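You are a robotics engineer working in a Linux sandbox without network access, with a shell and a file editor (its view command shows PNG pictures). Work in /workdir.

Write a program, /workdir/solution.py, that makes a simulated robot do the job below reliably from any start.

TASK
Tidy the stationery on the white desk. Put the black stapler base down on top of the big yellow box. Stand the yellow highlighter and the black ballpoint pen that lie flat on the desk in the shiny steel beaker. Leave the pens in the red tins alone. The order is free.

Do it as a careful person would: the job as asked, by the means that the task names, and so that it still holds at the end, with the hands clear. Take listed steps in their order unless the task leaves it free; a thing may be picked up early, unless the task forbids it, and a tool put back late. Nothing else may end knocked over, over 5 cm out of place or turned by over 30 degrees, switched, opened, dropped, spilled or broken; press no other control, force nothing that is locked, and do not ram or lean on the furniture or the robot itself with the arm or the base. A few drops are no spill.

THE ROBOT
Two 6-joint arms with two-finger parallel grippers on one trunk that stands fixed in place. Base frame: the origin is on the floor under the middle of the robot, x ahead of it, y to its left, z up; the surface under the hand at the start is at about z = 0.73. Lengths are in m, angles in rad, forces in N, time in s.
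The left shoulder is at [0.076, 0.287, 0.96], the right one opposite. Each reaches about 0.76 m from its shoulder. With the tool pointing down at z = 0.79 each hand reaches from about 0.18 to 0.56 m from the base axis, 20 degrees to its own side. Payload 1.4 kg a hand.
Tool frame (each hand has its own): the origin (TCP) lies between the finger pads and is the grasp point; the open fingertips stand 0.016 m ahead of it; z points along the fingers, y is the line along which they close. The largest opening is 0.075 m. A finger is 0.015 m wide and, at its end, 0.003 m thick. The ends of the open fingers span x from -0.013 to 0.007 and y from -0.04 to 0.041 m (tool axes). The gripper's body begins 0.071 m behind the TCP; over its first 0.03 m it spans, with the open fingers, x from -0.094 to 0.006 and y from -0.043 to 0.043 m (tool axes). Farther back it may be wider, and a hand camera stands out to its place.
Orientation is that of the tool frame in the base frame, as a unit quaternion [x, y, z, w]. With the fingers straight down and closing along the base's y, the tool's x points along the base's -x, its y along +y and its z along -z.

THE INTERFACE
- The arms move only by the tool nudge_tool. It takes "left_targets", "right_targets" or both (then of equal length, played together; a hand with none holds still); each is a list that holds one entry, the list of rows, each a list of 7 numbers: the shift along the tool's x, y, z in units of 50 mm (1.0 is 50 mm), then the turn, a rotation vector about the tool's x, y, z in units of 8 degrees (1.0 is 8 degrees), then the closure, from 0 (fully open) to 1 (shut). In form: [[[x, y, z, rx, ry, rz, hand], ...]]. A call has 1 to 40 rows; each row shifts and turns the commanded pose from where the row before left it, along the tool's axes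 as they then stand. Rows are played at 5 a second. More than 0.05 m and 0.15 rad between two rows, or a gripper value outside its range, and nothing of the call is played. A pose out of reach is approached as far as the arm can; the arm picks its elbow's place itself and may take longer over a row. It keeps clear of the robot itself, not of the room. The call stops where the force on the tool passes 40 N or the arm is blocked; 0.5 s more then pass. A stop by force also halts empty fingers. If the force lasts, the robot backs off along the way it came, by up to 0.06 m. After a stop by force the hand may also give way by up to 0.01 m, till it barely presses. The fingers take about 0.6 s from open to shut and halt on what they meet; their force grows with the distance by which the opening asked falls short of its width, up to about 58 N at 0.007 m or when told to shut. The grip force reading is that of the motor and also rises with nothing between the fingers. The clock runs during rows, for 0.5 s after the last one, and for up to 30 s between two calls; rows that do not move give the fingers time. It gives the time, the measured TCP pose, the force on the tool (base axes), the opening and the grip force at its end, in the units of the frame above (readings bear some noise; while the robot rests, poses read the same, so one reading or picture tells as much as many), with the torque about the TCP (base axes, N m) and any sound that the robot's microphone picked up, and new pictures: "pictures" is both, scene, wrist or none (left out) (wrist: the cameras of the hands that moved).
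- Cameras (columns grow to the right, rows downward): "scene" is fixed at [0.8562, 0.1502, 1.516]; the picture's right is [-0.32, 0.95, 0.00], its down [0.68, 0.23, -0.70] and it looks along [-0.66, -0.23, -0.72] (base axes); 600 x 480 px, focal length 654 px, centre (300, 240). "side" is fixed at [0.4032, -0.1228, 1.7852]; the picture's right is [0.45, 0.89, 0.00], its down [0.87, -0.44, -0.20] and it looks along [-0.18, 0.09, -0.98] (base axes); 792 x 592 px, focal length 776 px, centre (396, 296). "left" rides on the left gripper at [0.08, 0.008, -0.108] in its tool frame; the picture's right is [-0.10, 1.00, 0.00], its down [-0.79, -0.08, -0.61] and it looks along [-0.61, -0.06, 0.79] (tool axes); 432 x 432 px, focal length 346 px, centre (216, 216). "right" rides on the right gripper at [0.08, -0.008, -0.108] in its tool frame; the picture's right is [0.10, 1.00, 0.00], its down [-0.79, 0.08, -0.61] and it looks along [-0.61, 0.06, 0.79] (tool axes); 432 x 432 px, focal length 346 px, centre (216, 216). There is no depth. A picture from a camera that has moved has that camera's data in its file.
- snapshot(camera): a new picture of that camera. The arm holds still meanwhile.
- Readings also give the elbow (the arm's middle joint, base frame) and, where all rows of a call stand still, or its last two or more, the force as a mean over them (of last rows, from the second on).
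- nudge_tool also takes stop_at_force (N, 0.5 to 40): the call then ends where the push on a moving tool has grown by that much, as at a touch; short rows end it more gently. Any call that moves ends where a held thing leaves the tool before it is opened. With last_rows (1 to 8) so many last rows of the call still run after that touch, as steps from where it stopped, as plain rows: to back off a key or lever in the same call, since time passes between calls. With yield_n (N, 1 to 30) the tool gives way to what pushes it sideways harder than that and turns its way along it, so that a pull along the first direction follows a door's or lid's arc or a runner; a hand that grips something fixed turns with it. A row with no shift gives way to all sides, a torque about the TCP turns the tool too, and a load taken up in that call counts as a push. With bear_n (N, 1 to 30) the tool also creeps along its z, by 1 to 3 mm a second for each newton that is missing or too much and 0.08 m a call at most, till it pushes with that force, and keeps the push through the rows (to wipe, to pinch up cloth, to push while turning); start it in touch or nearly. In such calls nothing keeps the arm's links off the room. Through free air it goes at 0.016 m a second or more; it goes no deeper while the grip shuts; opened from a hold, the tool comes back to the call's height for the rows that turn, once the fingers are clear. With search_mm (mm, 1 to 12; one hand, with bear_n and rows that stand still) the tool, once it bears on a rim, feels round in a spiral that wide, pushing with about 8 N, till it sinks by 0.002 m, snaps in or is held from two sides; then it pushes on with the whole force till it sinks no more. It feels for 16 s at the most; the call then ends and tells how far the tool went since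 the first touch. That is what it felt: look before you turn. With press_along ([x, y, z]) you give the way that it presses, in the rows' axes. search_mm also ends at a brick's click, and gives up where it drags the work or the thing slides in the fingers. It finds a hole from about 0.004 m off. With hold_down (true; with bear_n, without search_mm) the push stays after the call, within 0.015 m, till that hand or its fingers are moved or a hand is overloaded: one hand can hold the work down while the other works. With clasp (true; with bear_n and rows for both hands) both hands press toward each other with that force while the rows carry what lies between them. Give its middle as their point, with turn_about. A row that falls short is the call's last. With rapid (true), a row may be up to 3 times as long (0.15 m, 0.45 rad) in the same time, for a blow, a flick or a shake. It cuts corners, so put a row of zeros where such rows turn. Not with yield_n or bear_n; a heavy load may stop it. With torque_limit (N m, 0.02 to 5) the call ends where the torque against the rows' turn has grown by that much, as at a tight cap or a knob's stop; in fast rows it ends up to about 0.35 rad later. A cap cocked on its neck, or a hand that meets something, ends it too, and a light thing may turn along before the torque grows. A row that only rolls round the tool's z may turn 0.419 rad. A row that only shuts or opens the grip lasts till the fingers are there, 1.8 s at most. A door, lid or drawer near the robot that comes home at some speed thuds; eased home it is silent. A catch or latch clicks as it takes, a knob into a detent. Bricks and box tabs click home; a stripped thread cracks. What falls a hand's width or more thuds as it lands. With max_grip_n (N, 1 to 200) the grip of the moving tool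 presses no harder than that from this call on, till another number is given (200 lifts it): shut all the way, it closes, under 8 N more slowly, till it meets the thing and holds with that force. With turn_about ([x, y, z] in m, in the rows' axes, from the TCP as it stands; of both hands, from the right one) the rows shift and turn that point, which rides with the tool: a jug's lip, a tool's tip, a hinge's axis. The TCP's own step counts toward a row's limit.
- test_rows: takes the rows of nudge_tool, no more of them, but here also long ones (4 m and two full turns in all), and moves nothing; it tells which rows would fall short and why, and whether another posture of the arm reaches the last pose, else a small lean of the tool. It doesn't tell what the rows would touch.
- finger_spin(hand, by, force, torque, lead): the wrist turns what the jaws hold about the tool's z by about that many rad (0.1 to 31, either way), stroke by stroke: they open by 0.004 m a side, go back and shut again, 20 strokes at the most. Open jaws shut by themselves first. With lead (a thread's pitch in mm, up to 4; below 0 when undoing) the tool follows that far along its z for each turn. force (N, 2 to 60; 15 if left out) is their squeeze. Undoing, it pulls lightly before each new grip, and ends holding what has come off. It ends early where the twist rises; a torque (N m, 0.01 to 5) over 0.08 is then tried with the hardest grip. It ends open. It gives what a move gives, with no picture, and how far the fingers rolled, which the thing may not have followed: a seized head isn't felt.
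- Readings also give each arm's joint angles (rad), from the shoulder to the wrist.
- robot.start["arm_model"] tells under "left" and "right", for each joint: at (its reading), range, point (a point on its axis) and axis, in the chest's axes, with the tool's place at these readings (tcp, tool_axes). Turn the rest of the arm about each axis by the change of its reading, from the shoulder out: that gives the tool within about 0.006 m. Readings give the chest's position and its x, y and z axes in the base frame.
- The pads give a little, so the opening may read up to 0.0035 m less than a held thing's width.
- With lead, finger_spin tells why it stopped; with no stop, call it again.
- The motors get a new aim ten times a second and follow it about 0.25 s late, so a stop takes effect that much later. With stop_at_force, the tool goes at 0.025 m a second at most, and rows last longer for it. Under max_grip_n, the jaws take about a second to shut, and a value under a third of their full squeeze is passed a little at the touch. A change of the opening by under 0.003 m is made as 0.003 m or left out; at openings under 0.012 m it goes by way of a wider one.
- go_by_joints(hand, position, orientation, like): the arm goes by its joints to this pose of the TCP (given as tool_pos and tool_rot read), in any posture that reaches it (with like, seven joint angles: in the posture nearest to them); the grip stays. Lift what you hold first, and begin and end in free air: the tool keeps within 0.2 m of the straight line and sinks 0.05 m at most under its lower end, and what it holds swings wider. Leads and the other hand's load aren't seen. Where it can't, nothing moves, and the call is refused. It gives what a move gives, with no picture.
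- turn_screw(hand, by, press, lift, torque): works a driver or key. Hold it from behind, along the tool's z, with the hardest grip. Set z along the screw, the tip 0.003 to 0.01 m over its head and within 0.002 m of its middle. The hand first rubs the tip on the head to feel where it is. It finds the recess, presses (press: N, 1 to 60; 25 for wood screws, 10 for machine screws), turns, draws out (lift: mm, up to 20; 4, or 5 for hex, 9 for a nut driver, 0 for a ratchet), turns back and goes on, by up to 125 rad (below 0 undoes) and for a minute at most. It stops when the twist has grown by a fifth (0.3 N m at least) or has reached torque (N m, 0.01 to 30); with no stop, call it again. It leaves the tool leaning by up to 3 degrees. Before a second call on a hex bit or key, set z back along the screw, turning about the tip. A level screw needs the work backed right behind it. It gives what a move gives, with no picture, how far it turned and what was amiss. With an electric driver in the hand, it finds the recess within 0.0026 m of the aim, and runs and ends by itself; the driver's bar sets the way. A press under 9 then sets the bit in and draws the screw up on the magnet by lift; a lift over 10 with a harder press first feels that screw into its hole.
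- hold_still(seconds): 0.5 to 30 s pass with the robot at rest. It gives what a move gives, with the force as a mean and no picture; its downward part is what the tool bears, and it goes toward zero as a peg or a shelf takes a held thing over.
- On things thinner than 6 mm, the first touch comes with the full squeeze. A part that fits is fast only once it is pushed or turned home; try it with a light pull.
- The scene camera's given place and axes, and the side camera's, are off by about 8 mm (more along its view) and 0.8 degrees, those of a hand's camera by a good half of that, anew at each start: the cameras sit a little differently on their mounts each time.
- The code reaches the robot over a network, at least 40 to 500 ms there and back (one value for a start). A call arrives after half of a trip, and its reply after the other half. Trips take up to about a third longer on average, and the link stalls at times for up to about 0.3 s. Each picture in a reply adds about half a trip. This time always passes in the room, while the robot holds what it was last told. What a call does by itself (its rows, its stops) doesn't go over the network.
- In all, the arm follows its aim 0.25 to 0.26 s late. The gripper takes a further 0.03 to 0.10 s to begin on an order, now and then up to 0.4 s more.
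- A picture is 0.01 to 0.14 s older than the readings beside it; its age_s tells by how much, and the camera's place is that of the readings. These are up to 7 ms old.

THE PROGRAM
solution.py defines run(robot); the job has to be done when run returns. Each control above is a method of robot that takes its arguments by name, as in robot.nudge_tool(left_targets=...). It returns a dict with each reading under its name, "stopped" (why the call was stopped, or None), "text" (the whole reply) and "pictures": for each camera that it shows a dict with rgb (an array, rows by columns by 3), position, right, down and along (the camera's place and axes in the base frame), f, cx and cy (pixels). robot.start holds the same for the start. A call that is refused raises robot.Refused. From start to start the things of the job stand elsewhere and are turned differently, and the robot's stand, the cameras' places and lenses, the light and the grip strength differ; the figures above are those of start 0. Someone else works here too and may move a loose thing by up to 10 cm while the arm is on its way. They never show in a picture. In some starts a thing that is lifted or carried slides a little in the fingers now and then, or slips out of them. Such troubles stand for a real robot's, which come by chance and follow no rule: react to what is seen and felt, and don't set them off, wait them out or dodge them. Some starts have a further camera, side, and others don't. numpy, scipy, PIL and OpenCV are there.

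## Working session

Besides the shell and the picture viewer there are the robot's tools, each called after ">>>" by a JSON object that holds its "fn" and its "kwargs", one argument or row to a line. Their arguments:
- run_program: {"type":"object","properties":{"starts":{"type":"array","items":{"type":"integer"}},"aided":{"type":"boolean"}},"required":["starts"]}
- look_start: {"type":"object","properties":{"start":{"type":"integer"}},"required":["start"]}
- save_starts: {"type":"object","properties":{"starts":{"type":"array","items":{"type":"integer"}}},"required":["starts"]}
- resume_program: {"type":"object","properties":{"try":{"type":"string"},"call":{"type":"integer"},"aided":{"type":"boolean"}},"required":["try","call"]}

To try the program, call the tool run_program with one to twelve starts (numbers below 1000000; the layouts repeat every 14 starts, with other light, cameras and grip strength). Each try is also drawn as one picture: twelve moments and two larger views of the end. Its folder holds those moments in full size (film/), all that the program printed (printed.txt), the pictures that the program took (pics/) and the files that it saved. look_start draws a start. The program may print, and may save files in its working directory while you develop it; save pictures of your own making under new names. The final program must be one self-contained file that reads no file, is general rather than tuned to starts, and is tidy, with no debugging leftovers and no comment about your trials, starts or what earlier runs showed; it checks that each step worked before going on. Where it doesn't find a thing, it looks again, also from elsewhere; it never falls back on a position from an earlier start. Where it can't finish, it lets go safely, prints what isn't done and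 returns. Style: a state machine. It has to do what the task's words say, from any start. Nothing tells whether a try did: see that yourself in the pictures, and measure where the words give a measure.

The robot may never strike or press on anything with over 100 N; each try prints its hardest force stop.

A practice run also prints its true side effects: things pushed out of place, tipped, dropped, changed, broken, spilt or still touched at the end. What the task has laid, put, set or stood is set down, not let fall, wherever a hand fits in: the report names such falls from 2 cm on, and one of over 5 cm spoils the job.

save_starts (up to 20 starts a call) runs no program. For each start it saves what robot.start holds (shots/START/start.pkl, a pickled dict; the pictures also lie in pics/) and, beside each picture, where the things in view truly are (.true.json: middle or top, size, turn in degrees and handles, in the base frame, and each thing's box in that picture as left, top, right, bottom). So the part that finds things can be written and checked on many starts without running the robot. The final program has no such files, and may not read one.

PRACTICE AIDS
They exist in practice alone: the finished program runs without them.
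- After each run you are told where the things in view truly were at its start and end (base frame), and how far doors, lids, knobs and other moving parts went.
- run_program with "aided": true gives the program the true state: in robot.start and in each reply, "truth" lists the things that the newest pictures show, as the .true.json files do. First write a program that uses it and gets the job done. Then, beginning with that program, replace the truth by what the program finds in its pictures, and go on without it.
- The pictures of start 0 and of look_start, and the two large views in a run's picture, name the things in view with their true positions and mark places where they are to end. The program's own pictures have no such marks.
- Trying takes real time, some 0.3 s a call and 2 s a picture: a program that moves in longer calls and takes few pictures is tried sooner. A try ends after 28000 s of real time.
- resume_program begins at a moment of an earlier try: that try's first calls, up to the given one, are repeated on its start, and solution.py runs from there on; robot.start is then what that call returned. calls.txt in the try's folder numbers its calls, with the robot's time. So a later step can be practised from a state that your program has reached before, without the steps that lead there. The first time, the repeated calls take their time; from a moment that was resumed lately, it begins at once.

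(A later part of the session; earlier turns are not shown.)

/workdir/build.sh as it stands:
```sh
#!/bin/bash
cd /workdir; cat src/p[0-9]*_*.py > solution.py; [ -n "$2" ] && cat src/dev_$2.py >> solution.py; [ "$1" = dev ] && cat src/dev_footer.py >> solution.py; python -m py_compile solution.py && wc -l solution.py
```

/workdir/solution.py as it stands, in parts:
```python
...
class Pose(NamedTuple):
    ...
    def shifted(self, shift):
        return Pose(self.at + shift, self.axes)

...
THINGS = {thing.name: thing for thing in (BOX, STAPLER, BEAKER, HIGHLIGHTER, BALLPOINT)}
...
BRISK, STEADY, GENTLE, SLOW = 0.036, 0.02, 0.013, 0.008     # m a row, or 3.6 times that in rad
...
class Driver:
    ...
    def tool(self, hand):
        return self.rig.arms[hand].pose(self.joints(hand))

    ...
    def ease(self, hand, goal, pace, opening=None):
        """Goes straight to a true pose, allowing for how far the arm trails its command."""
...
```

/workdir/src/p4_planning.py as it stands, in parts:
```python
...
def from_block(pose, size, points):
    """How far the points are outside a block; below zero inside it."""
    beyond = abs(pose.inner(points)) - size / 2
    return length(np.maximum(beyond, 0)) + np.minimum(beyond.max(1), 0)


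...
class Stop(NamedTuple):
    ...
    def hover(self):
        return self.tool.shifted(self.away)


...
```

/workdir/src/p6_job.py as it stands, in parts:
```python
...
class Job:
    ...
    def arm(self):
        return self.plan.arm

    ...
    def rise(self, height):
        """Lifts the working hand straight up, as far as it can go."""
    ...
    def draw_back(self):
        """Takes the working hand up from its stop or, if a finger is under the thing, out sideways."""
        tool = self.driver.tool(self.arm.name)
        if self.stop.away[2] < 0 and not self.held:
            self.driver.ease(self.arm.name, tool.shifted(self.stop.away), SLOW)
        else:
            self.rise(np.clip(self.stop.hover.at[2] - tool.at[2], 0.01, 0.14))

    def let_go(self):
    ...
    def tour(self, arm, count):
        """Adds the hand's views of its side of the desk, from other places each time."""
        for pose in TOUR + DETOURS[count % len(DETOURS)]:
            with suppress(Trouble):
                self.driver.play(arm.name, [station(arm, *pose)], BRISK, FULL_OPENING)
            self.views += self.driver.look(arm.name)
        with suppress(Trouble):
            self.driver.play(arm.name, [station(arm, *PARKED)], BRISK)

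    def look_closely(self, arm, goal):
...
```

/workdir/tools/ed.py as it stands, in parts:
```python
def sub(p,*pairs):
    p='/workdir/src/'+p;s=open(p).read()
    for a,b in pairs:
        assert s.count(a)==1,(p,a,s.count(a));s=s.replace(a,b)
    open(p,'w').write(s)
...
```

```bash
cd /workdir && cat src/p3a_survey.py src/p3b_finding.py src/p5_driving.py
```

```text
# ---------------------------------------------------------------------------- calibrating

FINGERTIPS = np.array([[0.0051, side * 0.0397, 0.0143] for side in (1, -1)])


def see_fingertips(views):
    """The pixels at which these pictures of one hand's camera show its open fingertips."""
    camera = Camera(views[0].given, *views[0].lens)
    mean = np.mean([np.minimum(view.grey / np.percentile(view.grey[:200], 75), 1) for view in views], 0)
    tips = []
    for finger in fingers(FULL_OPENING):
        tip = camera.project(finger[[2, 3]].mean(0))
        corner = np.round(tip).astype(int) - [20, 10]
        wedge = np.full((40, 40), 255, np.uint8)
        outline = np.round((camera.project(finger[:8]) - corner) * 16).astype(np.int32)
        cv2.fillConvexPoly(wedge, cv2.convexHull(outline), 0, cv2.LINE_AA, 4)
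        near = cv2.getRectSubPix(mean.astype(np.float32), (140, 140), tuple(corner + 19.5))
        match = cv2.matchTemplate(near, wedge.astype(np.float32), cv2.TM_CCOEFF_NORMED)
        best = cv2.minMaxLoc(cv2.resize(match, None, fx=5, fy=5, interpolation=cv2.INTER_CUBIC))[3]
        tips.append(tip + (np.array(best) - 2) / 5 - 50)
    return np.array(tips)


def agreeing(thing, sights, floor=DESK, where=WITHIN_REACH, least=1.0):
    """Looks for a thing in each picture. Gives the finds that agree best: (worth, view, pose)."""
    finds = []
    for view, mask in sights:
        for score, pose in spot(thing, view, mask, floor, where):
            result = fit_either_way(thing, pose, [(view, mask)])
            finds.append((score + result.quality, view, result.pose))
    finds.sort(key=lambda find: -find[0])
    groups = [[]]
    for _, _, middle in finds:
        group = {}
        for worth, view, pose in finds:
            parallel = thing is BEAKER or abs(pose.axes[:, 0] @ middle.axes[:, 0]) > 0.95
            if worth > least and parallel and length(pose.at - middle.at) < 0.07:
                group.setdefault(view, (worth, view, pose))
        groups.append(list(group.values()))
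    return max(groups, key=lambda group: sum((worth - least) ** 2 for worth, _, _ in group[:4]))


def adjust(rig, poses, outlines, tips, tolerance):
    """Calibrates the rig and moves the things till all outlines and fingertips fit."""
    parts = [*rig.arms, *rig.fixed]
    spreads = [rig.spread(part) for part in parts] + [np.array([0.05, 0.05, 0.3])] * len(poses)
    cuts = np.cumsum([len(spread) for spread in spreads])[:-1]
    views = list(dict.fromkeys(view for view, _, _ in outlines))

    def apply(guess):
        values = np.split(guess, cuts)
        for part, faults in zip(parts, values):
            rig.calibrate(part, faults)
        return {name: pose.slid(step) for (name, pose), step in zip(poses.items(), values[len(parts):])}

    def errors(guess):
        moved = apply(guess)
        cameras = {view: view.aimed() for view in views}
        return np.concatenate(
            [line.errors(cameras[view], moved[name]) for view, name, line in outlines]
            + [np.tile((view.mounted().project(FINGERTIPS) - seen).ravel(), 20) for view, seen in tips])

    start = np.concatenate([rig.faults(part) for part in parts] + [np.zeros(3 * len(poses))])
    return apply(solve(errors, start, np.concatenate(spreads), tolerance, rounds=3, trust=0.05))


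def sights_of(thing, views, poses, below=DESK):
    """The views, each masked where the robot or other things, but those below, may hide this one."""
    others = [bulk(THINGS[name], pose) for name, pose in poses.items()
              if name != thing.name and not (name == BOX.name and below >= BOX_TOP)]
    return [(view, view.without(others)) for view in views]


def calibrate(rig, views):
    """Finds the things in the survey's pictures and calibrates the rig on them."""
    poses, outlines = {}, []
    for name, thing in THINGS.items():
        sights = dict(sights_of(thing, views, {}))
        group = agreeing(thing, list(sights.items()))
        if group:
            poses[name] = group[0][2]
        for _, view, pose in group:
            if pose.axes[:, 0] @ poses[name].axes[:, 0] < 0:
                pose = fit(thing, pose.slid([0, 0, np.pi]), [(view, sights[view])]).pose
            if thing is BEAKER:
                pose = Pose(pose.at, poses[name].axes)
            outlines.append((view, name, trace(thing, pose, view, sights[view], 0.003)))
    tips = []
    for hand in rig.arms:
        own = [view for view in views if view.name == hand]
        tips.append((own[0], see_fingertips(own)))
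    for tolerance in (30, 8, 2):
        poses = adjust(rig, poses, outlines, tips, tolerance)
    for reach in (0.006, 0.003):
        for view in views:
            view.refresh()
        outlines = []
        for name in poses:
            sights = sights_of(THINGS[name], views, poses)
            poses[name] = fit_either_way(THINGS[name], poses[name], sights).pose
            outlines += [(view, name, trace(THINGS[name], poses[name], view, mask, reach))
                         for view, mask in sights]
        poses = adjust(rig, poses, outlines, tips, 1)
    for view in views:
        view.refresh()
    return poses


# ---------------------------------------------------------------------------- finding again

def disc(radius, height, step):
    return np.vstack([ring(r, height, max(1, round(2 * np.pi * r / step)))
                      for r in np.arange(0, radius + 1e-6, step)])


MOUTH, FLOOR = disc(0.033, BEAKER_RIM, 0.003), disc(0.021, BEAKER_FLOOR, 0.007)


def over(box):
    """The cells of the grid that lie over the box."""
    return np.all(abs((GRID - box.at[:2]) @ box.axes[:2, :2]) < BOX.size[:2] / 2, -1)


def on_side(pose, side):
    """The stapler rolled over onto one of its sides."""
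    return Pose(pose.at - UP * (STAPLER.size[2] - STAPLER.size[1]) / 2, pose.axes @ about_x(side * np.pi / 2))


def fallen(thing, pose):
    """Whether the stapler lies on its side."""
    return thing is STAPLER and pose.axes[2, 2] < 0.65


def refit(thing, pose, views, poses):
    """Fits a thing near the pose where it is expected."""
    return fit(thing, pose, sights_of(thing, views, poses, below=pose.at[2]))


def fit_tumbled(pose, sights):
    """The best fit for the stapler near a level pose, if it leans on something or has rolled over."""
    def move(start, step):
        return Pose(start.at + step[:3], about(step[3:]) @ start.axes)

    tumbles = []
    for side in (1, -1):
        tumbles += [Pose(UP * 0.03, about_y(side * 0.45)), Pose(UP * 0.01, about_x(side * 0.7))]
        tumbles += [on_side(Pose(np.array([0, aside, 0]), np.eye(3)), side) for aside in (-0.02, 0, 0.02)]
    level = STAPLER.lying(*pose.at[:2], heading(pose.axes[:, 0]))
    guesses = [level.slid([0, 0, turn]).then(tumble) for turn, tumble in product((0, np.pi), tumbles)]
    for keep in (6, 3, 1):
        fits = [fit(STAPLER, guess, sights, move, [0.02] * 3 + [0.3] * 3) for guess in guesses]
        fits.sort(key=lambda result: -result.evidence)
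        guesses = [result.pose for result in fits[:keep]]
    return fits[0]


def locate(thing, views, poses, bare):
    """A sure fit for a thing on the bare part of the desk or on the box; else that at its known place."""
    known = refit(thing, poses[thing.name], views, poses) if thing.name in poses else None
    results = [known] if known else []
    floors = [(DESK, bare)]
    if thing in (STAPLER, BALLPOINT) and BOX.name in poses:
        floors.append((BOX_TOP, over(poses[BOX.name])))
    for floor, where in floors:
        sights = sights_of(thing, views, poses, below=floor)
        for _, _, pose in agreeing(thing, sights, floor, where)[:2]:
            guesses = [pose, on_side(pose, 1), on_side(pose, -1)] if thing is STAPLER else [pose]
            fits = [fit_either_way(thing, guess, sights) for guess in guesses]
            results += [one for one in fits if where[cell_of(one.pose.outer(thing.points))].mean() > 0.6]
    if thing is STAPLER and len(views) > 5 and not any(result.sure for result in results):
        sights = sights_of(thing, views, poses, below=BOX_TOP)
        for _, _, pose in agreeing(thing, sights, DESK + 0.025, bare, least=0.6)[:2]:
            results.append(fit_tumbled(pose, sights))
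    best = max(results, key=lambda result: result.evidence, default=None)
    return best if best and best.sure else known


def lit_top(view, tops):
    """For each of these places, how well the view shows the highlighter's lit end there."""
    face = view.camera.project(tops[:, None] + np.vstack([ring(0.0015, 0, 6), ring(0.006, 0, 6)]))
    shine = np.mean((sample(view.tones[HIGHLIGHTER.tone], face) * sample(view.clear, face)).clip(0) ** 2, 1)
    return shine / max(shine.max(), 60 ** 2)


def dark_end(view, beaker, tops, ways):
    """For each of these tops and directions, how well the view shows a dark end beyond the rim."""
    eye, project = view.camera.frame.at, view.camera.project
    shaft = tops[:, None] - ways[:, None] * np.linspace(0.003, 0.03, 10)[:, None]
    across = np.cross(ways, (tops - eye) / length(tops - eye)[:, None])
    broadside = length(across)[:, None] + 1e-6
    middle, *sides = (sample(view.grey, project(shaft + (aside * across / broadside)[:, None]))
                      for aside in (0, 0.008, -0.008))
    beyond = sample(view.grey, project(tops + ways * 0.006 / broadside))
    crossing = shaft + (eye - shaft) * (BEAKER_RIM - shaft[..., 2:]) / (eye[2] - shaft[..., 2:])
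    seen = (length(crossing[..., :2] - beaker.at[:2]) > 0.04) * sample(view.clear, project(shaft))
    stripe = np.mean(seen * broadside * ramp(middle / (np.minimum(*sides) + 1), 0.75, 0.5), 1)
    return 1.5 * stripe * ramp(middle[:, 2] / (beyond + 1), 0.8, 0.6)


def find_standing(pen, beaker, views):
    """The pose of a pen that the views show standing in the beaker, or None."""
    mouths, feet = (np.array(points) for points in zip(*product(MOUTH, FLOOR)))
    ways = (mouths - feet) / length(mouths - feet)[:, None]
    propped = length(mouths[:, :2]) > 0.034 - pen.size[1] * 0.7
    oddness = length(feet[:, :2] - mouths[:, :2] * np.where(propped, -0.2, 1)[:, None])
    tops = beaker.at * [1, 1, 0] + feet + ways * pen.size[0]
    scores = np.array([lit_top(view, tops) if pen is HIGHLIGHTER else dark_end(view, beaker, tops, ways)
                       for view in views])
    best = np.argmax(scores.mean(0) - 4 * oddness * (pen is HIGHLIGHTER))
    if scores[:, best].max() < 0.5:
        return None
    way = ways[best]
    return Pose(tops[best] - way * pen.size[0] / 2, about_z(heading(way)) @ about_y(-np.arcsin(way[2])))


def pinched(held):
    """A thing's pose in the tool frame once the closing fingers have lined it up between them."""
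    across = held.axes[:, 1 + abs(held.axes[1, 1:]).argmax()]
    return Pose(held.at * [1, 0, 1], about(np.cross(across, [0, np.sign(across[1]), 0])) @ held.axes)


def fit_held(thing, tool, held, views):
    """Where a held thing sits in the tool frame, now that it may have slid between the fingers."""
    def slide(pose, step):
        moved = Pose(np.array([step[0], 0, step[1]]), about_y(step[2]))
        return tool.then(moved).then(tool.inverse()).then(pose)

    sights = [(view, view.clear) for view in views]
    same = fit(thing, tool.then(held), sights, slide, (0.004, 0.004, 0.05))
    steps = product((-0.015, 0, 0.015), (0.003,), np.arange(-1.2, 1.21, 0.15))
    best = max((fit(thing, slide(tool.then(held), step), sights, slide, (0.01, 0.01, 0.1)) for step in steps),
               key=lambda result: result.evidence)
    if best.sure and best.evidence > same.evidence + 0.12 + 4 * length(best.pose.at - same.pose.at):
        return tool.inverse().then(best.pose)
    return tool.inverse().then(same.pose) if same.sure else held


# ---------------------------------------------------------------------------- driving

BRISK, STEADY, GENTLE, SLOW = 0.036, 0.02, 0.013, 0.008     # m a row, or 3.6 times that in rad


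class Trouble(Exception):
    """A step didn't go as planned."""


class Driver:
    """Moves the arms and takes pictures, and keeps the newest readings."""

    def __init__(self, robot):
        self.robot, self.reading, self.rig = robot, robot.start, Rig(robot.start)
        self.aims = {hand: arm.read_pose(self.joints(hand)) for hand, arm in self.rig.arms.items()}
        self.asked = dict.fromkeys(self.aims, FULL_OPENING)

    def joints(self, hand):
        return np.delete(self.reading[hand + '_joint angles'], 2)

    def opening(self, hand):
        return self.reading[hand + '_width']

    def tool(self, hand):
        return self.rig.arms[hand].pose(self.joints(hand))

    def lag(self, hand):
        """How far the commanded place lies ahead of the hand."""
        return self.aims[hand].at - self.rig.arms[hand].read_pose(self.joints(hand)).at

    def play(self, hand, aims, pace, opening=None, **options):
        """Leads the commanded pose through these poses, which are given as the motors read."""
        if opening is not None:
            self.asked[hand] = opening
        closure = float(np.clip(1 - self.asked[hand] / FULL_OPENING, 0, 1))
        aims = [self.aims[hand], *aims]
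        spans = [max(length(other.at - one.at), length(turn_of(one.axes.T @ other.axes)) / 3.6) + 1e-6
                 for one, other in zip(aims, aims[1:])]
        marks = np.r_[0, np.cumsum(spans)]
        times = np.linspace(0, marks[-1], int(marks[-1] / pace) + 2)
        places = interp1d(marks, [aim.at for aim in aims], axis=0)(times)
        turns = Slerp(marks, Rotation.from_matrix([aim.axes for aim in aims]))(times).as_matrix()
        poses = [Pose(*pair) for pair in zip(places, turns)]
        steps = [one.inverse().then(other) for one, other in zip(poses, poses[1:] + poses[-1:])]
        rows = [[*(step.at / 0.05).tolist(), *(turn_of(step.axes) / (8 * DEGREE)).tolist(), closure]
                for step in steps]
        for first in range(0, len(rows), 40):
            options[hand + '_targets'] = [rows[first:first + 40]]
            try:
                self.reading = self.robot.nudge_tool(**options)
            except self.robot.Refused as refusal:
                self.aims[hand] = poses[first]
                raise Trouble(f'a move of the {hand} hand was refused: {refusal}')
            if self.reading['stopped'] or 'out of reach' in self.reading['text']:
                self.aims[hand] = self.rig.arms[hand].read_pose(self.joints(hand))
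                raise Trouble(f"the {hand} hand was stopped: {self.reading['stopped'] or 'out of reach'}")
        self.aims[hand] = aims[-1]

    def travel(self, hand, path, pace, opening=None):
        """Goes through these postures."""
        self.play(hand, [self.rig.arms[hand].read_pose(joints) for joints in path], pace, opening)

    def ease(self, hand, goal, pace, opening=None):
        """Goes straight to a true pose, allowing for how far the arm trails its command."""
        arm, aim = self.rig.arms[hand], self.aims[hand]
        joints = arm.joints(goal)
        if joints is None:
            raise Trouble(f'the {hand} hand cannot reach its goal')
        wanted, now = arm.read_pose(joints), arm.read_pose(self.joints(hand))
        lag = self.lag(hand)
        lag *= min(1, 0.012 / (length(lag) + 1e-9))
        self.play(hand, [Pose(wanted.at + lag, aim.axes @ now.axes.T @ wanted.axes)], pace, opening)

    def grip(self, hand, opening, **options):
        """Moves the fingers alone and waits for them."""
        try:
            self.play(hand, [self.aims[hand]], SLOW, opening, **options)
        except Trouble:                          # once more, from where the hand has come to rest
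            self.play(hand, [self.aims[hand]], SLOW, opening, **options)
        self.reading = self.robot.hold_still(seconds=0.6)

    def look(self, *cameras):
        """New views from these cameras."""
        postures = {hand: (self.joints(hand), self.opening(hand)) for hand in self.rig.arms}
        return [View(self.rig, name, self.robot.snapshot(camera=name)['pictures'][name], postures)
                for name in cameras]
```

```bash
cd /workdir && cat src/p4_planning.py; cat tools/ed.py; cat src/dev_footer.py
```

```text
# ---------------------------------------------------------------------------- planning

PEN_INSET = 0.017
PEN_OPENING = 0.034
PEN_RELEASE = 0.012
SNUG = 0.018
PEN_HOVER = 0.028
HOVER = 0.08 * UP
FAR_LIMIT = 0.71
WORST_COST, RELAY_COST = 25, 3
BETWEEN_HANDS = np.array([0.36, 0.03])
WELL_SEEN = np.array([-0.045, 0, 0.14])
TRUNK = Pose(np.array([0, 0, 0.88]), np.eye(3)), np.array([0.33, 0.9, 0.09])


def goal_of(thing):
    return BOX if thing is STAPLER else BEAKER


def from_block(pose, size, points):
    """How far the points are outside a block; below zero inside it."""
    beyond = abs(pose.inner(points)) - size / 2
    return length(np.maximum(beyond, 0)) + np.minimum(beyond.max(1), 0)


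def from_beaker(pose, points):
    """How far the points are from the beaker's wall, inside or outside it."""
    wall = np.interp(points[:, 2], [DESK, BEAKER_RIM], [0.028, 0.037])
    return np.hypot(length(points[:, :2] - pose.at[:2]) - wall,
                    np.maximum(points[:, 2] - BEAKER_RIM, 0)) - 0.001


def balls_along(one, other, radius, count):
    return np.c_[np.linspace(one, other, count), np.full(count, radius)]


def carried(pose, balls):
    return np.c_[pose.outer(balls[:, :3]), balls[:, 3]]


@lru_cache
def gripper_balls(opening):
    """The gripper as balls (x, y, z, radius) in the tool frame."""
    levels = np.r_[0.016:-0.076:-0.007]
    back, thick = (np.interp(levels, [-0.058, -0.01, 0.016], values)
                   for values in ([-0.092, -0.03, -0.013], [0.02, 0.008, 0.003]))
    finger = np.vstack([block(np.linspace(x, 0.007, int(-x / 0.012) + 2), (0, y), (z,))
                        for x, y, z in zip(back, thick, levels)]) + [0, opening / 2, 0]
    points = np.vstack([finger, finger * [1, -1, 1]])
    palm = block(np.linspace(-0.079, -0.009, 4), np.linspace(-0.035, 0.035, 4), [-0.086])
    camera = block([-0.01, 0.01], [-0.015, 0.015], [-0.01, 0.01]) + HAND_CAMERA
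    return np.vstack([np.c_[part, np.full(len(part), radius)]
                      for part, radius in ((points, 0), (palm, 0.018), (camera, 0.014))])


def thing_balls(thing):
    """A thing as balls in its own frame."""
    if thing is STAPLER:
        return np.vstack([balls_along([-0.06, 0, z], [0.06, 0, z], 0.02, 7) for z in (-0.009, 0.011)])
    end = [(thing.size[0] - thing.size[1]) / 2, 0, 0]
    return balls_along(np.negative(end), end, thing.size[1] / 2, 14)


def arm_balls(arm, joints, opening):
    tool, capsules = arm.body(joints)
    return np.vstack([carried(tool, gripper_balls(round(opening, 3))),
                      *[balls_along(*capsule, 4) for capsule in capsules[1:]]])


def shortfall(value, wanted):
    """A cost that begins where the value falls below the wanted one and is 4 at zero."""
    return 4 * max(0, 1 - value / wanted) ** 2


class Desk:
    """What is known of the desk: the things' poses, what lies in the way, and which grasps failed."""

    def __init__(self, poses, views):
        self.poses, self.failures = poses, []
        bodies = [bulk(THINGS[name], pose) for name, pose in poses.items()]
        plans = [view.plan(DESK + 0.005, view.without(bodies)) for view in views]
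        seen = sum(plan['seen'] for plan in plans)
        bare = sum(plan['seen'] * (1 - plan['other']) for plan in plans)
        taken = (bare < 0.4 * seen).astype(np.uint8)
        taken = cv2.morphologyEx(taken, cv2.MORPH_CLOSE, np.ones((7, 7)))
        off_desk = (taken[:, abs(GRID[0, :, 1]) < 0.25].mean(1) > 0.6) & (GRID[:, 0, 0] < 0.45)
        edge = np.flatnonzero(off_desk).max(initial=0)
        places = np.c_[GRID.reshape(-1, 2), np.full(taken.size, DESK)]
        shaded = np.any([from_block(pose, THINGS[name].size, places) < 0.022
                         for name, pose in poses.items()], 0).reshape(taken.shape)
        taken[:edge + 6] = 0
        _, blobs = cv2.connectedComponents(cv2.morphologyEx(taken, cv2.MORPH_OPEN, np.ones((3, 3))))
        solid = np.bincount(blobs.ravel(), (np.where(shaded, -0.5, 1) * (blobs > 0)).ravel()) > 20
        taken = solid[blobs].astype(np.uint8)
        self.gap = CELL * cv2.distanceTransform(1 - taken, cv2.DIST_L2, 5)
        depth = CELL * cv2.distanceTransform(taken, cv2.DIST_L2, 5)
        self.clutter = DESK + np.minimum(0.04, 0.017 + 0.6 * depth)
        self.bare = self.gap > 0.01
        self.bare[:edge] = False

    def note(self, thing, pose):
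        """Notes where a thing is now, with what it holds, and gives how far its ends have moved."""
        before = self.poses.get(thing.name, pose)
        if thing is BEAKER:
            pose = Pose(pose.at, before.axes)
        elif pose.axes[:, 0] @ before.axes[:, 0] < 0:
            pose = pose.slid([0, 0, np.pi])
        for other in (STAPLER, *PENS):
            if goal_of(other) is thing and self.done(other):
                self.poses[other.name] = pose.then(before.inverse()).then(self.poses[other.name])
        self.poses[thing.name] = pose
        return length(pose.outer(thing.ends) - before.outer(thing.ends)).max()

    def done(self, thing):
        """Whether a pen stands in the beaker, or the stapler on its base on the box."""
        pose, goal = self.poses.get(thing.name), self.poses.get(goal_of(thing).name)
        if pose is None or goal is None:
            return False
        if thing in PENS:
            return abs(pose.axes[2, 0]) > 0.7 and length(pose.at[:2] - goal.at[:2]) < 0.03
        overhang = abs(goal.inner(pose.outer(thing.ends))) - BOX.size / 2
        return pose.axes[2, 2] > 0.97 and pose.at[2] > BOX_TOP and overhang[:, :2].max() < 0.012

    def doubt(self, arm, tool):
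        """A cost for a grasp that is like those that failed."""
        return sum(4 * np.exp(-(length(other.at - tool.at) / 0.03) ** 2
                              - (length(turn_of(other.axes.T @ tool.axes)) / 0.5) ** 2)
                   for who, other in self.failures if who is arm)

    def room(self, balls, ignore=()):
        """The least distance between these balls and anything on or round the desk."""
        points, cells = balls[:, :3], cell_of(balls)
        gaps = [np.maximum(self.gap[cells], points[:, 2] - self.clutter[cells]),
                points[:, 2] - DESK + 0.015, FAR_LIMIT - points[:, 0], from_block(*TRUNK, points)]
        for name, pose in self.poses.items():
            if name not in ignore:
                gaps.append(from_beaker(pose, points) if name == BEAKER.name
                            else from_block(pose, THINGS[name].size, points))
        return np.min(np.min(gaps, 0) - balls[:, 3])


class Stop(NamedTuple):
    """Where a tool takes or leaves a thing, the shift to where it hovers, and how wide it opens."""
    cost: float
    tool: Pose
    away: np.ndarray
    opening: float

    @property
    def hover(self):
        return self.tool.shifted(self.away)


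def reach_cost(arm, *tools):
    """What it costs to reach these poses; infinite where the arm can't."""
    leeway = min(arm.leeway(arm.joints(tool)) for tool in tools)
    return shortfall(leeway, 0.2) if leeway > 0.02 else np.inf


def stapler_grasps(pose):
    """Ways to take the stapler by its sides or, if it lies on one of them, near its hinge."""
    snug = STAPLER.size[1] + SNUG
    for turn, tilt in product((0, np.pi), range(-30, 31, 10)):
        frame = about_z(heading(pose.axes[:, 0]) + turn)
        pitched = about_y(tilt * DEGREE) @ FINGERS_DOWN
        if fallen(STAPLER, pose):
            at = pose.outer(np.array([0.045, 0, -0.004])) + UP * 0.008
            yield Stop((tilt / 15) ** 2, Pose(at, frame @ pitched), HOVER, FULL_OPENING)
            continue
        for roll, along in product(range(-14, 15, 7), (0, -0.015, 0.015, -0.04, 0.04)):
            cost = (tilt / 25) ** 2 + (roll / 7) ** 2 + abs(along) / 0.012
            axes = frame @ about_x(roll * DEGREE) @ pitched
            middle = np.array([along + 0.003, 0, 0.004])
            yield Stop(cost, Pose(pose.outer(middle), axes), HOVER, FULL_OPENING)
            for shift in block([0], (0, -0.007, 0.007), (0, 0.01)):
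                at = pose.outer(middle + shift)
                yield Stop(cost + 1.5 + 200 * length(shift), Pose(at, axes), HOVER, snug)


def pen_grasps(thing, pose):
    """Ways to take a pen near one end, fingertips on the desk."""
    tips = np.vstack([finger[:4] for finger in fingers(thing.size[1])])
    floor = pose.at[2] - thing.size[2] / 2
    for end, side, tilt, roll in product((1, -1), (1, -1), (0, 9, 18, 27, 35), range(-21, 22, 7)):
        if side == 1 and tilt > 30:
            continue
        frame = about_z(heading(-end * pose.axes[:, 0])) @ about_x(roll * DEGREE)
        axes = frame @ about_y(-tilt * DEGREE) @ np.diag([side, -side, -1])
        offsets = tips @ axes.T
        pinch = np.average(offsets, 0, np.exp(-offsets[:, 2] / 0.005)) @ frame[:, 0]
        inset = PEN_INSET + (0.008 if end < 0 else 0)
        at = pose.at - frame[:, 0] * (thing.size[0] / 2 - inset + pinch)
        at += frame[:, 2] * (floor - at[2] - offsets[:, 2].min()) / frame[2, 2]
        cost = (roll / 12) ** 2 + (tilt / 45) ** 2 + 0.3 * (side < 0) + 0.5 * (end < 0)
        yield Stop(cost, Pose(at, axes), HOVER, PEN_OPENING)


def stapler_stops(desk, held):
    """Ways to stand the held stapler on the middle of the box."""
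    box = desk.poses[BOX.name]
    for turn, skew in product((0, np.pi), (0, -15, 15, -30, 30)):
        goal = STAPLER.lying(*box.at[:2], heading(box.axes[:, 0]) + turn + skew * DEGREE, BOX_TOP)
        yield Stop((skew / 15) ** 2, goal.then(held.inverse()), UP * 0.03, FULL_OPENING)


def pen_stops(desk, thing, held):
    """Ways to hold a pen, its long end first, just above the beaker's floor."""
    down = held.axes[:, 0] * np.sign(held.at @ held.axes[:, 0])
    foot = held.at + down * thing.size[0] / 2
    across = np.cross(down, [0, 1, 0])
    across /= length(across)
    in_tool = np.c_[down, np.cross(across, down), across]
    middle = desk.poses[BEAKER.name].at
    shared = any(desk.done(pen) for pen in PENS if pen is not thing)
    asides = [(0, 0), *ring(0.014 if shared else 0.006, 0, 8 if shared else 4)[:, :2]]
    for azimuth, lean in product(range(0, 360, 15), (-15, -8, 0, 8, 15)):
        frame = about_z(azimuth * DEGREE) @ about_y((90 - lean) * DEGREE)
        axes = frame @ in_tool.T
        if axes[2, 2] > 0.01 - down[2]:
            continue
        for gap, aside in product((0.006, 0.012, 0.018, 0.026, 0.036), asides):
            place = np.r_[middle[:2] + aside + frame[:2, 0] * 0.04, BEAKER_FLOOR + gap]
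            yield Stop((gap / 0.016) ** 2, Pose(place - axes @ foot, axes),
                       UP * (BEAKER_RIM + PEN_HOVER - place[2]), thing.size[1] + PEN_RELEASE)


def berth_stop(thing, held, berth):
    """The way to lay a held thing down at this pose; a finger under it leaves downward."""
    tool = berth.then(held.inverse())
    away = -0.06 * tool.axes[:, 2] - 0.03 * UP * tool.axes[2, 1] ** 2
    return Stop(0, tool, away, abs(held.axes[1]) @ thing.size + SNUG)


def way_in(desk, arm, thing, held, stop):
    """The stop with its hovering place moved to where the pen's foot has most room to enter."""
    ends = stop.tool.then(held).outer(thing.ends)
    foot = ends[ends[:, 2].argmin()]
    choices = [(-1, stop)]
    for mouth in disc(0.027, BEAKER_RIM, 0.0045) + desk.poses[BEAKER.name].at * [1, 1, 0]:
        aside = (mouth - foot) * [1, 1, 0]
        other = stop._replace(away=stop.away + aside)
        if reach_cost(arm, other.hover) < np.inf:
            room = desk.room(balls_along(mouth + UP * 0.02, mouth, thing.size[1] / 2, 4), [thing.name])
            choices.append((min(room, 0.02) - 0.25 * length(aside), other))
    return max(choices, key=lambda choice: choice[0])[1]


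def plan_release(desk, arm, thing, held, joints, limit, berth=None):
    """The best stop at which to let go of a held thing, at its goal or else at the berth; or None."""
    if berth:
        stops = [berth_stop(thing, held, berth)]
    else:
        stops = stapler_stops(desk, held) if thing is STAPLER else pen_stops(desk, thing, held)
    best = None
    for stop in sorted(stops, key=lambda stop: stop.cost):
        if stop.cost >= limit:
            break
        cost = stop.cost + reach_cost(arm, stop.tool, stop.hover)
        if cost >= limit:
            continue
        there = arm.joints(stop.tool)
        cost += 0.15 * length(there - joints)
        if thing in PENS and cost < limit:
            balls = carried(stop.tool.then(held), thing_balls(thing))
            cost += shortfall(desk.room(balls, [thing.name]), 0.012)
        if cost < limit:
            cost += 2 * shortfall(desk.room(arm_balls(arm, there, stop.opening), [thing.name]), 0.012)
        if cost < limit:
            best, limit = stop._replace(cost=cost), cost
    return best


class Plan(NamedTuple):
    """The arm and the grasp for a thing, and its berth on the way if it can't go straight to its goal."""
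    cost: float
    arm: Arm
    grasp: Stop
    berth: Pose | None


def plan_grasp(desk, arms, thing, pose, berth=None):
    """The best plan for taking a thing from this pose to its goal or to the berth, or None."""
    if fallen(thing, pose) and not berth:
        return None
    choices = []
    for arm, grasp in product(arms, stapler_grasps(pose) if thing is STAPLER else pen_grasps(thing, pose)):
        cost = grasp.cost + reach_cost(arm, grasp.tool, grasp.hover)
        if cost < WORST_COST:
            room = desk.room(arm_balls(arm, arm.joints(grasp.tool), grasp.opening), [thing.name])
            choices.append((cost + 2 * shortfall(room, 0.014) + desk.doubt(arm, grasp.tool), arm, grasp))
    best, least, tried = None, WORST_COST, []
    for cost, arm, grasp in sorted(choices, key=lambda choice: choice[0]):
        held = pinched(grasp.tool.inverse().then(pose))
        if cost >= least or any(arm is other and np.allclose(held.axes[:, 0], way, atol=0.01)
                                and length(held.at - at) < 0.008 for other, at, way in tried):
            continue
        tried.append((arm, held.at, held.axes[:, 0]))
        release = plan_release(desk, arm, thing, held, arm.joints(grasp.tool), least - cost, berth)
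        if release:
            least = cost + release.cost
            best = Plan(least, arm, grasp, berth)
    return best


def free_places(desk, thing):
    """For each direction, the thing's pose on a free part of the desk between the hands."""
    for yaw in np.arange(0, 2 * np.pi, 30 * DEGREE):
        choices = []
        for shift in disc(0.21, 0, 0.035):
            place = thing.lying(*(BETWEEN_HANDS + shift[:2]), yaw)
            balls = carried(place, thing_balls(thing))
            room = desk.room(carried(place.shifted(UP * 0.03), thing_balls(thing)), [thing.name])
            if room > 0.025 and desk.bare[cell_of(balls)].all():
                choices.append((length(shift) - 5 * room, place))
        if choices:
            yield min(choices, key=lambda choice: choice[0])[1]


def ledges(box, side):
    """Poses that all but right the fallen stapler on the box, a finger under its overhanging hinge end."""
    lean = Pose(UP * 0.004, about_x(side * 13 * DEGREE))
    for quarter, aside, skew in product(range(4), (0, -1, 1), (0, -20, 20)):
        deep, wide = np.roll(BOX.size[:2] / 2, quarter)
        edge = box.outer(about_z(quarter * np.pi / 2) @ [deep, aside * (wide - 0.04), 0])
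        yaw = heading(box.axes[:, 0]) + quarter * np.pi / 2 + skew * DEGREE
        yield STAPLER.lying(*(edge - 0.023 * about_z(yaw)[:, 0])[:2], yaw, BOX_TOP).then(lean)


def plan_relay(desk, arms, thing, pose, further=True):
    """A plan that brings a thing to a berth from which it can go on to its goal, or None."""
    berths = list(free_places(desk, thing)) if further else []
    if fallen(thing, pose):
        side = np.sign(pose.axes[2, 1])
        berths = [*ledges(desk.poses[BOX.name], side), *(on_side(place, side) for place in berths)]
    best, least = None, np.inf
    for berth in berths:
        first = plan_grasp(desk, arms, thing, pose, berth)
        if first and first.cost + RELAY_COST * fallen(thing, berth) < least:
            rest = (plan_relay(desk, arms, thing, berth, further=False) if fallen(thing, berth)
                    else plan_grasp(desk, arms, thing, berth))
            if rest and first.cost + rest.cost < least:
                best, least = first, first.cost + rest.cost
    return best and best._replace(cost=least + RELAY_COST)


def plan_vantage(desk, arm, point):
    """A tool pose from which the hand's camera looks at a point slantwise from above, or None."""
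    choices = []
    for yaw, tilt in product(range(-120, 61, 15), (-15, -25, -35)):
        axes = about_z(arm.side * yaw * DEGREE) @ about_y(tilt * DEGREE) @ FINGERS_DOWN
        tool = Pose(point - axes @ WELL_SEEN, axes)
        cost = reach_cost(arm, tool) + ((yaw + 90) / 45) ** 2 + ((tilt + 35) / 15) ** 2
        if cost < WORST_COST and desk.room(arm_balls(arm, arm.joints(tool), FULL_OPENING)) > 0.03:
            choices.append((cost, tool))
    return min(choices, key=lambda choice: choice[0], default=(0, None))[1]


def plan_path(desk, arm, start, goal, opening, load=None):
    """Postures that lead to the goal posture, over what stands in between."""
    thing, held = load or (None, None)
    best = None
    for first, second in sorted(product((0, 0.04, 0.08, 0.13, 0.18), repeat=2),
                                key=lambda lifts: lifts[0] + 2.5 * lifts[1]):
        corners = [start, arm.joints(arm.pose(start).shifted(UP * first)),
                   arm.joints(arm.pose(goal).shifted(UP * second)), goal]
        if any(lift and arm.leeway(joints) < 0.02 for lift, joints in zip((first, second), corners[1:])):
            continue
        path = np.vstack([np.linspace(one, other, int(abs(other - one).max() / 0.06) + 2)[1:]
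                          for one, other in zip(corners, corners[1:])])
        rooms, places = [], np.array([arm.pose(joints).at for joints in (start, *path)])
        for joints in (start, *path):
            balls = arm_balls(arm, joints, opening)
            if thing:
                balls = np.vstack([balls, carried(arm.pose(joints).then(held), thing_balls(thing))])
            rooms.append(desk.room(balls, [thing.name] if thing else []))
        near_ends = [rooms[end] - 0.002 + 0.15 * length(places - places[end]) for end in (0, -1)]
        lack = np.max(np.minimum(0.022, np.minimum(*near_ends)) - rooms)
        cost = max(lack, 0) + 0.01 * (first + second)
        if best is None or cost < best[0]:
            best = cost, path
        if lack <= 0:
            break
    return best[1]
def sub(p,*pairs):
    p='/workdir/src/'+p;s=open(p).read()
    for a,b in pairs:
        assert s.count(a)==1,(p,a,s.count(a));s=s.replace(a,b)
    open(p,'w').write(s)
def between(p,a,b,new):
    p='/workdir/src/'+p;s=open(p).read();i=s.index(a);j=s.index(b,i)
    open(p,'w').write(s[:i]+new+s[j:])


# ---- dev only
import pickle, traceback, functools
_run = run
NOSIDE = False


class _Rec:
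    def __init__(self, robot):
        self._r, self.start, self.Refused, self.log = robot, robot.start, robot.Refused, []
        if NOSIDE:
            self.start = dict(robot.start, pictures={k: v for k, v in robot.start['pictures'].items() if k != 'side'})

    def __getattr__(self, name):
        def call(**kw):
            r = getattr(self._r, name)(**kw)
            self.log.append((name, kw, r))
            return r
        return call


def _trace(owner, name, show, before=False):
    f = owner[name] if isinstance(owner, dict) else getattr(owner, name)

    @functools.wraps(f)
    def g(*a, **k):
        if before:
            print(name, len(a[0].driver.robot.log))
        r = f(*a, **k)
        if show:
            print('  ' + name, show(r, *a))
        return r
    owner.__setitem__(name, g) if isinstance(owner, dict) else setattr(owner, name, g)


for _n in 'survey inspect choose search approach descend aim_anew take carry lower release lay_down recover give_up finish'.split() + list(globals().get('_MORE', ())):
    _trace(Job, _n, None, True)
_trace(Job, 'sink', lambda r, job, goal, *a: f'{((job.driver.tool(job.arm.name).at - goal.at) * 1000).round()} {r * 1000:.0f}')
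_trace(globals(), 'locate', lambda r, t, *a: f'{t.name} ' + (f'{r.pose.at.round(3)} up {r.pose.axes[2, 2]:.2f} {r.in_sight:.2f} {r.quality:.2f}' if r else 'None'))
_trace(globals(), 'find_standing', lambda r, t, *a: f'{t.name} {r and r.at.round(3)}')
_trace(globals(), 'fit_held', lambda r, t, tool, held, v: f'{held.at.round(3)} -> {r.at.round(3)} turn {length(turn_of(held.axes.T @ r.axes)):.2f}')
_trace(Job, 'choose', lambda s, job: (r := job.plan) and f'{job.thing.name} ' + (f'{r.arm.name} {r.cost:.1f} open {r.grasp.opening:.3f} {r.berth and r.berth.at.round(2)}' if r else 'None'))


def run(robot):
    rec = _Rec(robot)
    import sys
    out, sys.stdout = sys.stdout, open('dev.txt', 'w')
    try:
        _run(rec)
    except Exception:
        traceback.print_exc(file=sys.stdout)
        print('CRASH', file=out)
    finally:
        sys.stdout.close()
        sys.stdout = out
        pickle.dump((rec.start, rec.log), open('rec.pkl', 'wb'))
```

```bash
cd /workdir && cat > /tmp/e1.py <<'EOF'
exec(open('tools/ed.py').read())
sub('p6_job.py', ("""        if self.stop.away[2] < 0 and not self.held:
            self.driver.ease(self.arm.name, tool.shifted(self.stop.away), SLOW)
        else:
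            self.rise(np.clip(self.stop.hover.at[2] - tool.at[2], 0.01, 0.14))
""", """        with suppress(Trouble):
            if self.stop.away[2] < 0 and not self.held:
                self.driver.ease(self.arm.name, tool.shifted(self.stop.away), SLOW)
            else:
                self.rise(np.clip(self.stop.hover.at[2] - tool.at[2], 0.01, 0.14))
"""))
sub('p4_planning.py', ("""        shaded = np.any([from_block(pose, THINGS[name].size, places) < 0.022
                         for name, pose in poses.items()], 0).reshape(taken.shape)
""", """        shaded = np.zeros(taken.shape, bool)
        for name, pose in poses.items():
            shaded |= from_block(pose, THINGS[name].size, places).reshape(taken.shape) < 0.022
"""))
EOF
python /tmp/e1.py && ./build.sh && awk 'length>110 {print FILENAME": "FNR": "length}' solution.py; python -m pyflakes solution.py 2>&1 | head; ls tools
```

```text
1601 solution.py
python3.13: No module named pyflakes
calib.py
crops.py
desks.pkl
dv.sh
ed.py
entry.pkl
entry_views.pkl
fitarm.py
fitarm2.py
fitshape.py
grip.py
inhand.py
inhand2.py
kin0.py
load.py
logm.py
mc.py
mc2.py
mc3.py
mk_desks.py
mk_entry.py
mont.py
pnp.py
recm.py
src_v10
stap.py
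states.sh
strain.py
summ.py
t_beak.py
t_body.py
t_body2.py
t_body3.py
t_cal.py
t_crop.py
t_entry.py
t_entry2.py
t_lean.py
t_maps.py
t_over.py
t_path.py
t_plan.py
t_poses.py
t_spot.py
t_stand.py
t_stand2.py
t_tips.py
timeline.py
vant.py
```

```bash
cd /workdir && cat > tools/lint.py <<'EOF'
import ast,re,sys
src=open('solution.py').read()
tree=ast.parse(src)
names=set()
for n in ast.walk(tree):
    if isinstance(n,(ast.FunctionDef,ast.ClassDef)): names.add(n.name)
    elif isinstance(n,ast.Name) and isinstance(n.ctx,ast.Store): names.add(n.id)
    elif isinstance(n,ast.alias): names.add((n.asname or n.name).split('.')[0])
    elif isinstance(n,ast.Attribute) and isinstance(n.ctx,ast.Store): names.add(n.attr)
for n in sorted(names):
    if len(re.findall(r'\b'+re.escape(n)+r'\b',src))<2: print('once:',n)
# unused function args / locals
for f in ast.walk(tree):
    if isinstance(f,ast.FunctionDef):
        loads={n.id for n in ast.walk(f) if isinstance(n,ast.Name) and isinstance(n.ctx,ast.Load)}
        stores={n.id for n in ast.walk(f) if isinstance(n,ast.Name) and isinstance(n.ctx,ast.Store)}|{a.arg for a in f.args.args}
        u=stores-loads-{'_','self'}
        if u: print(f.name,u)
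EOF
python tools/lint.py
```

```text
once: run
```

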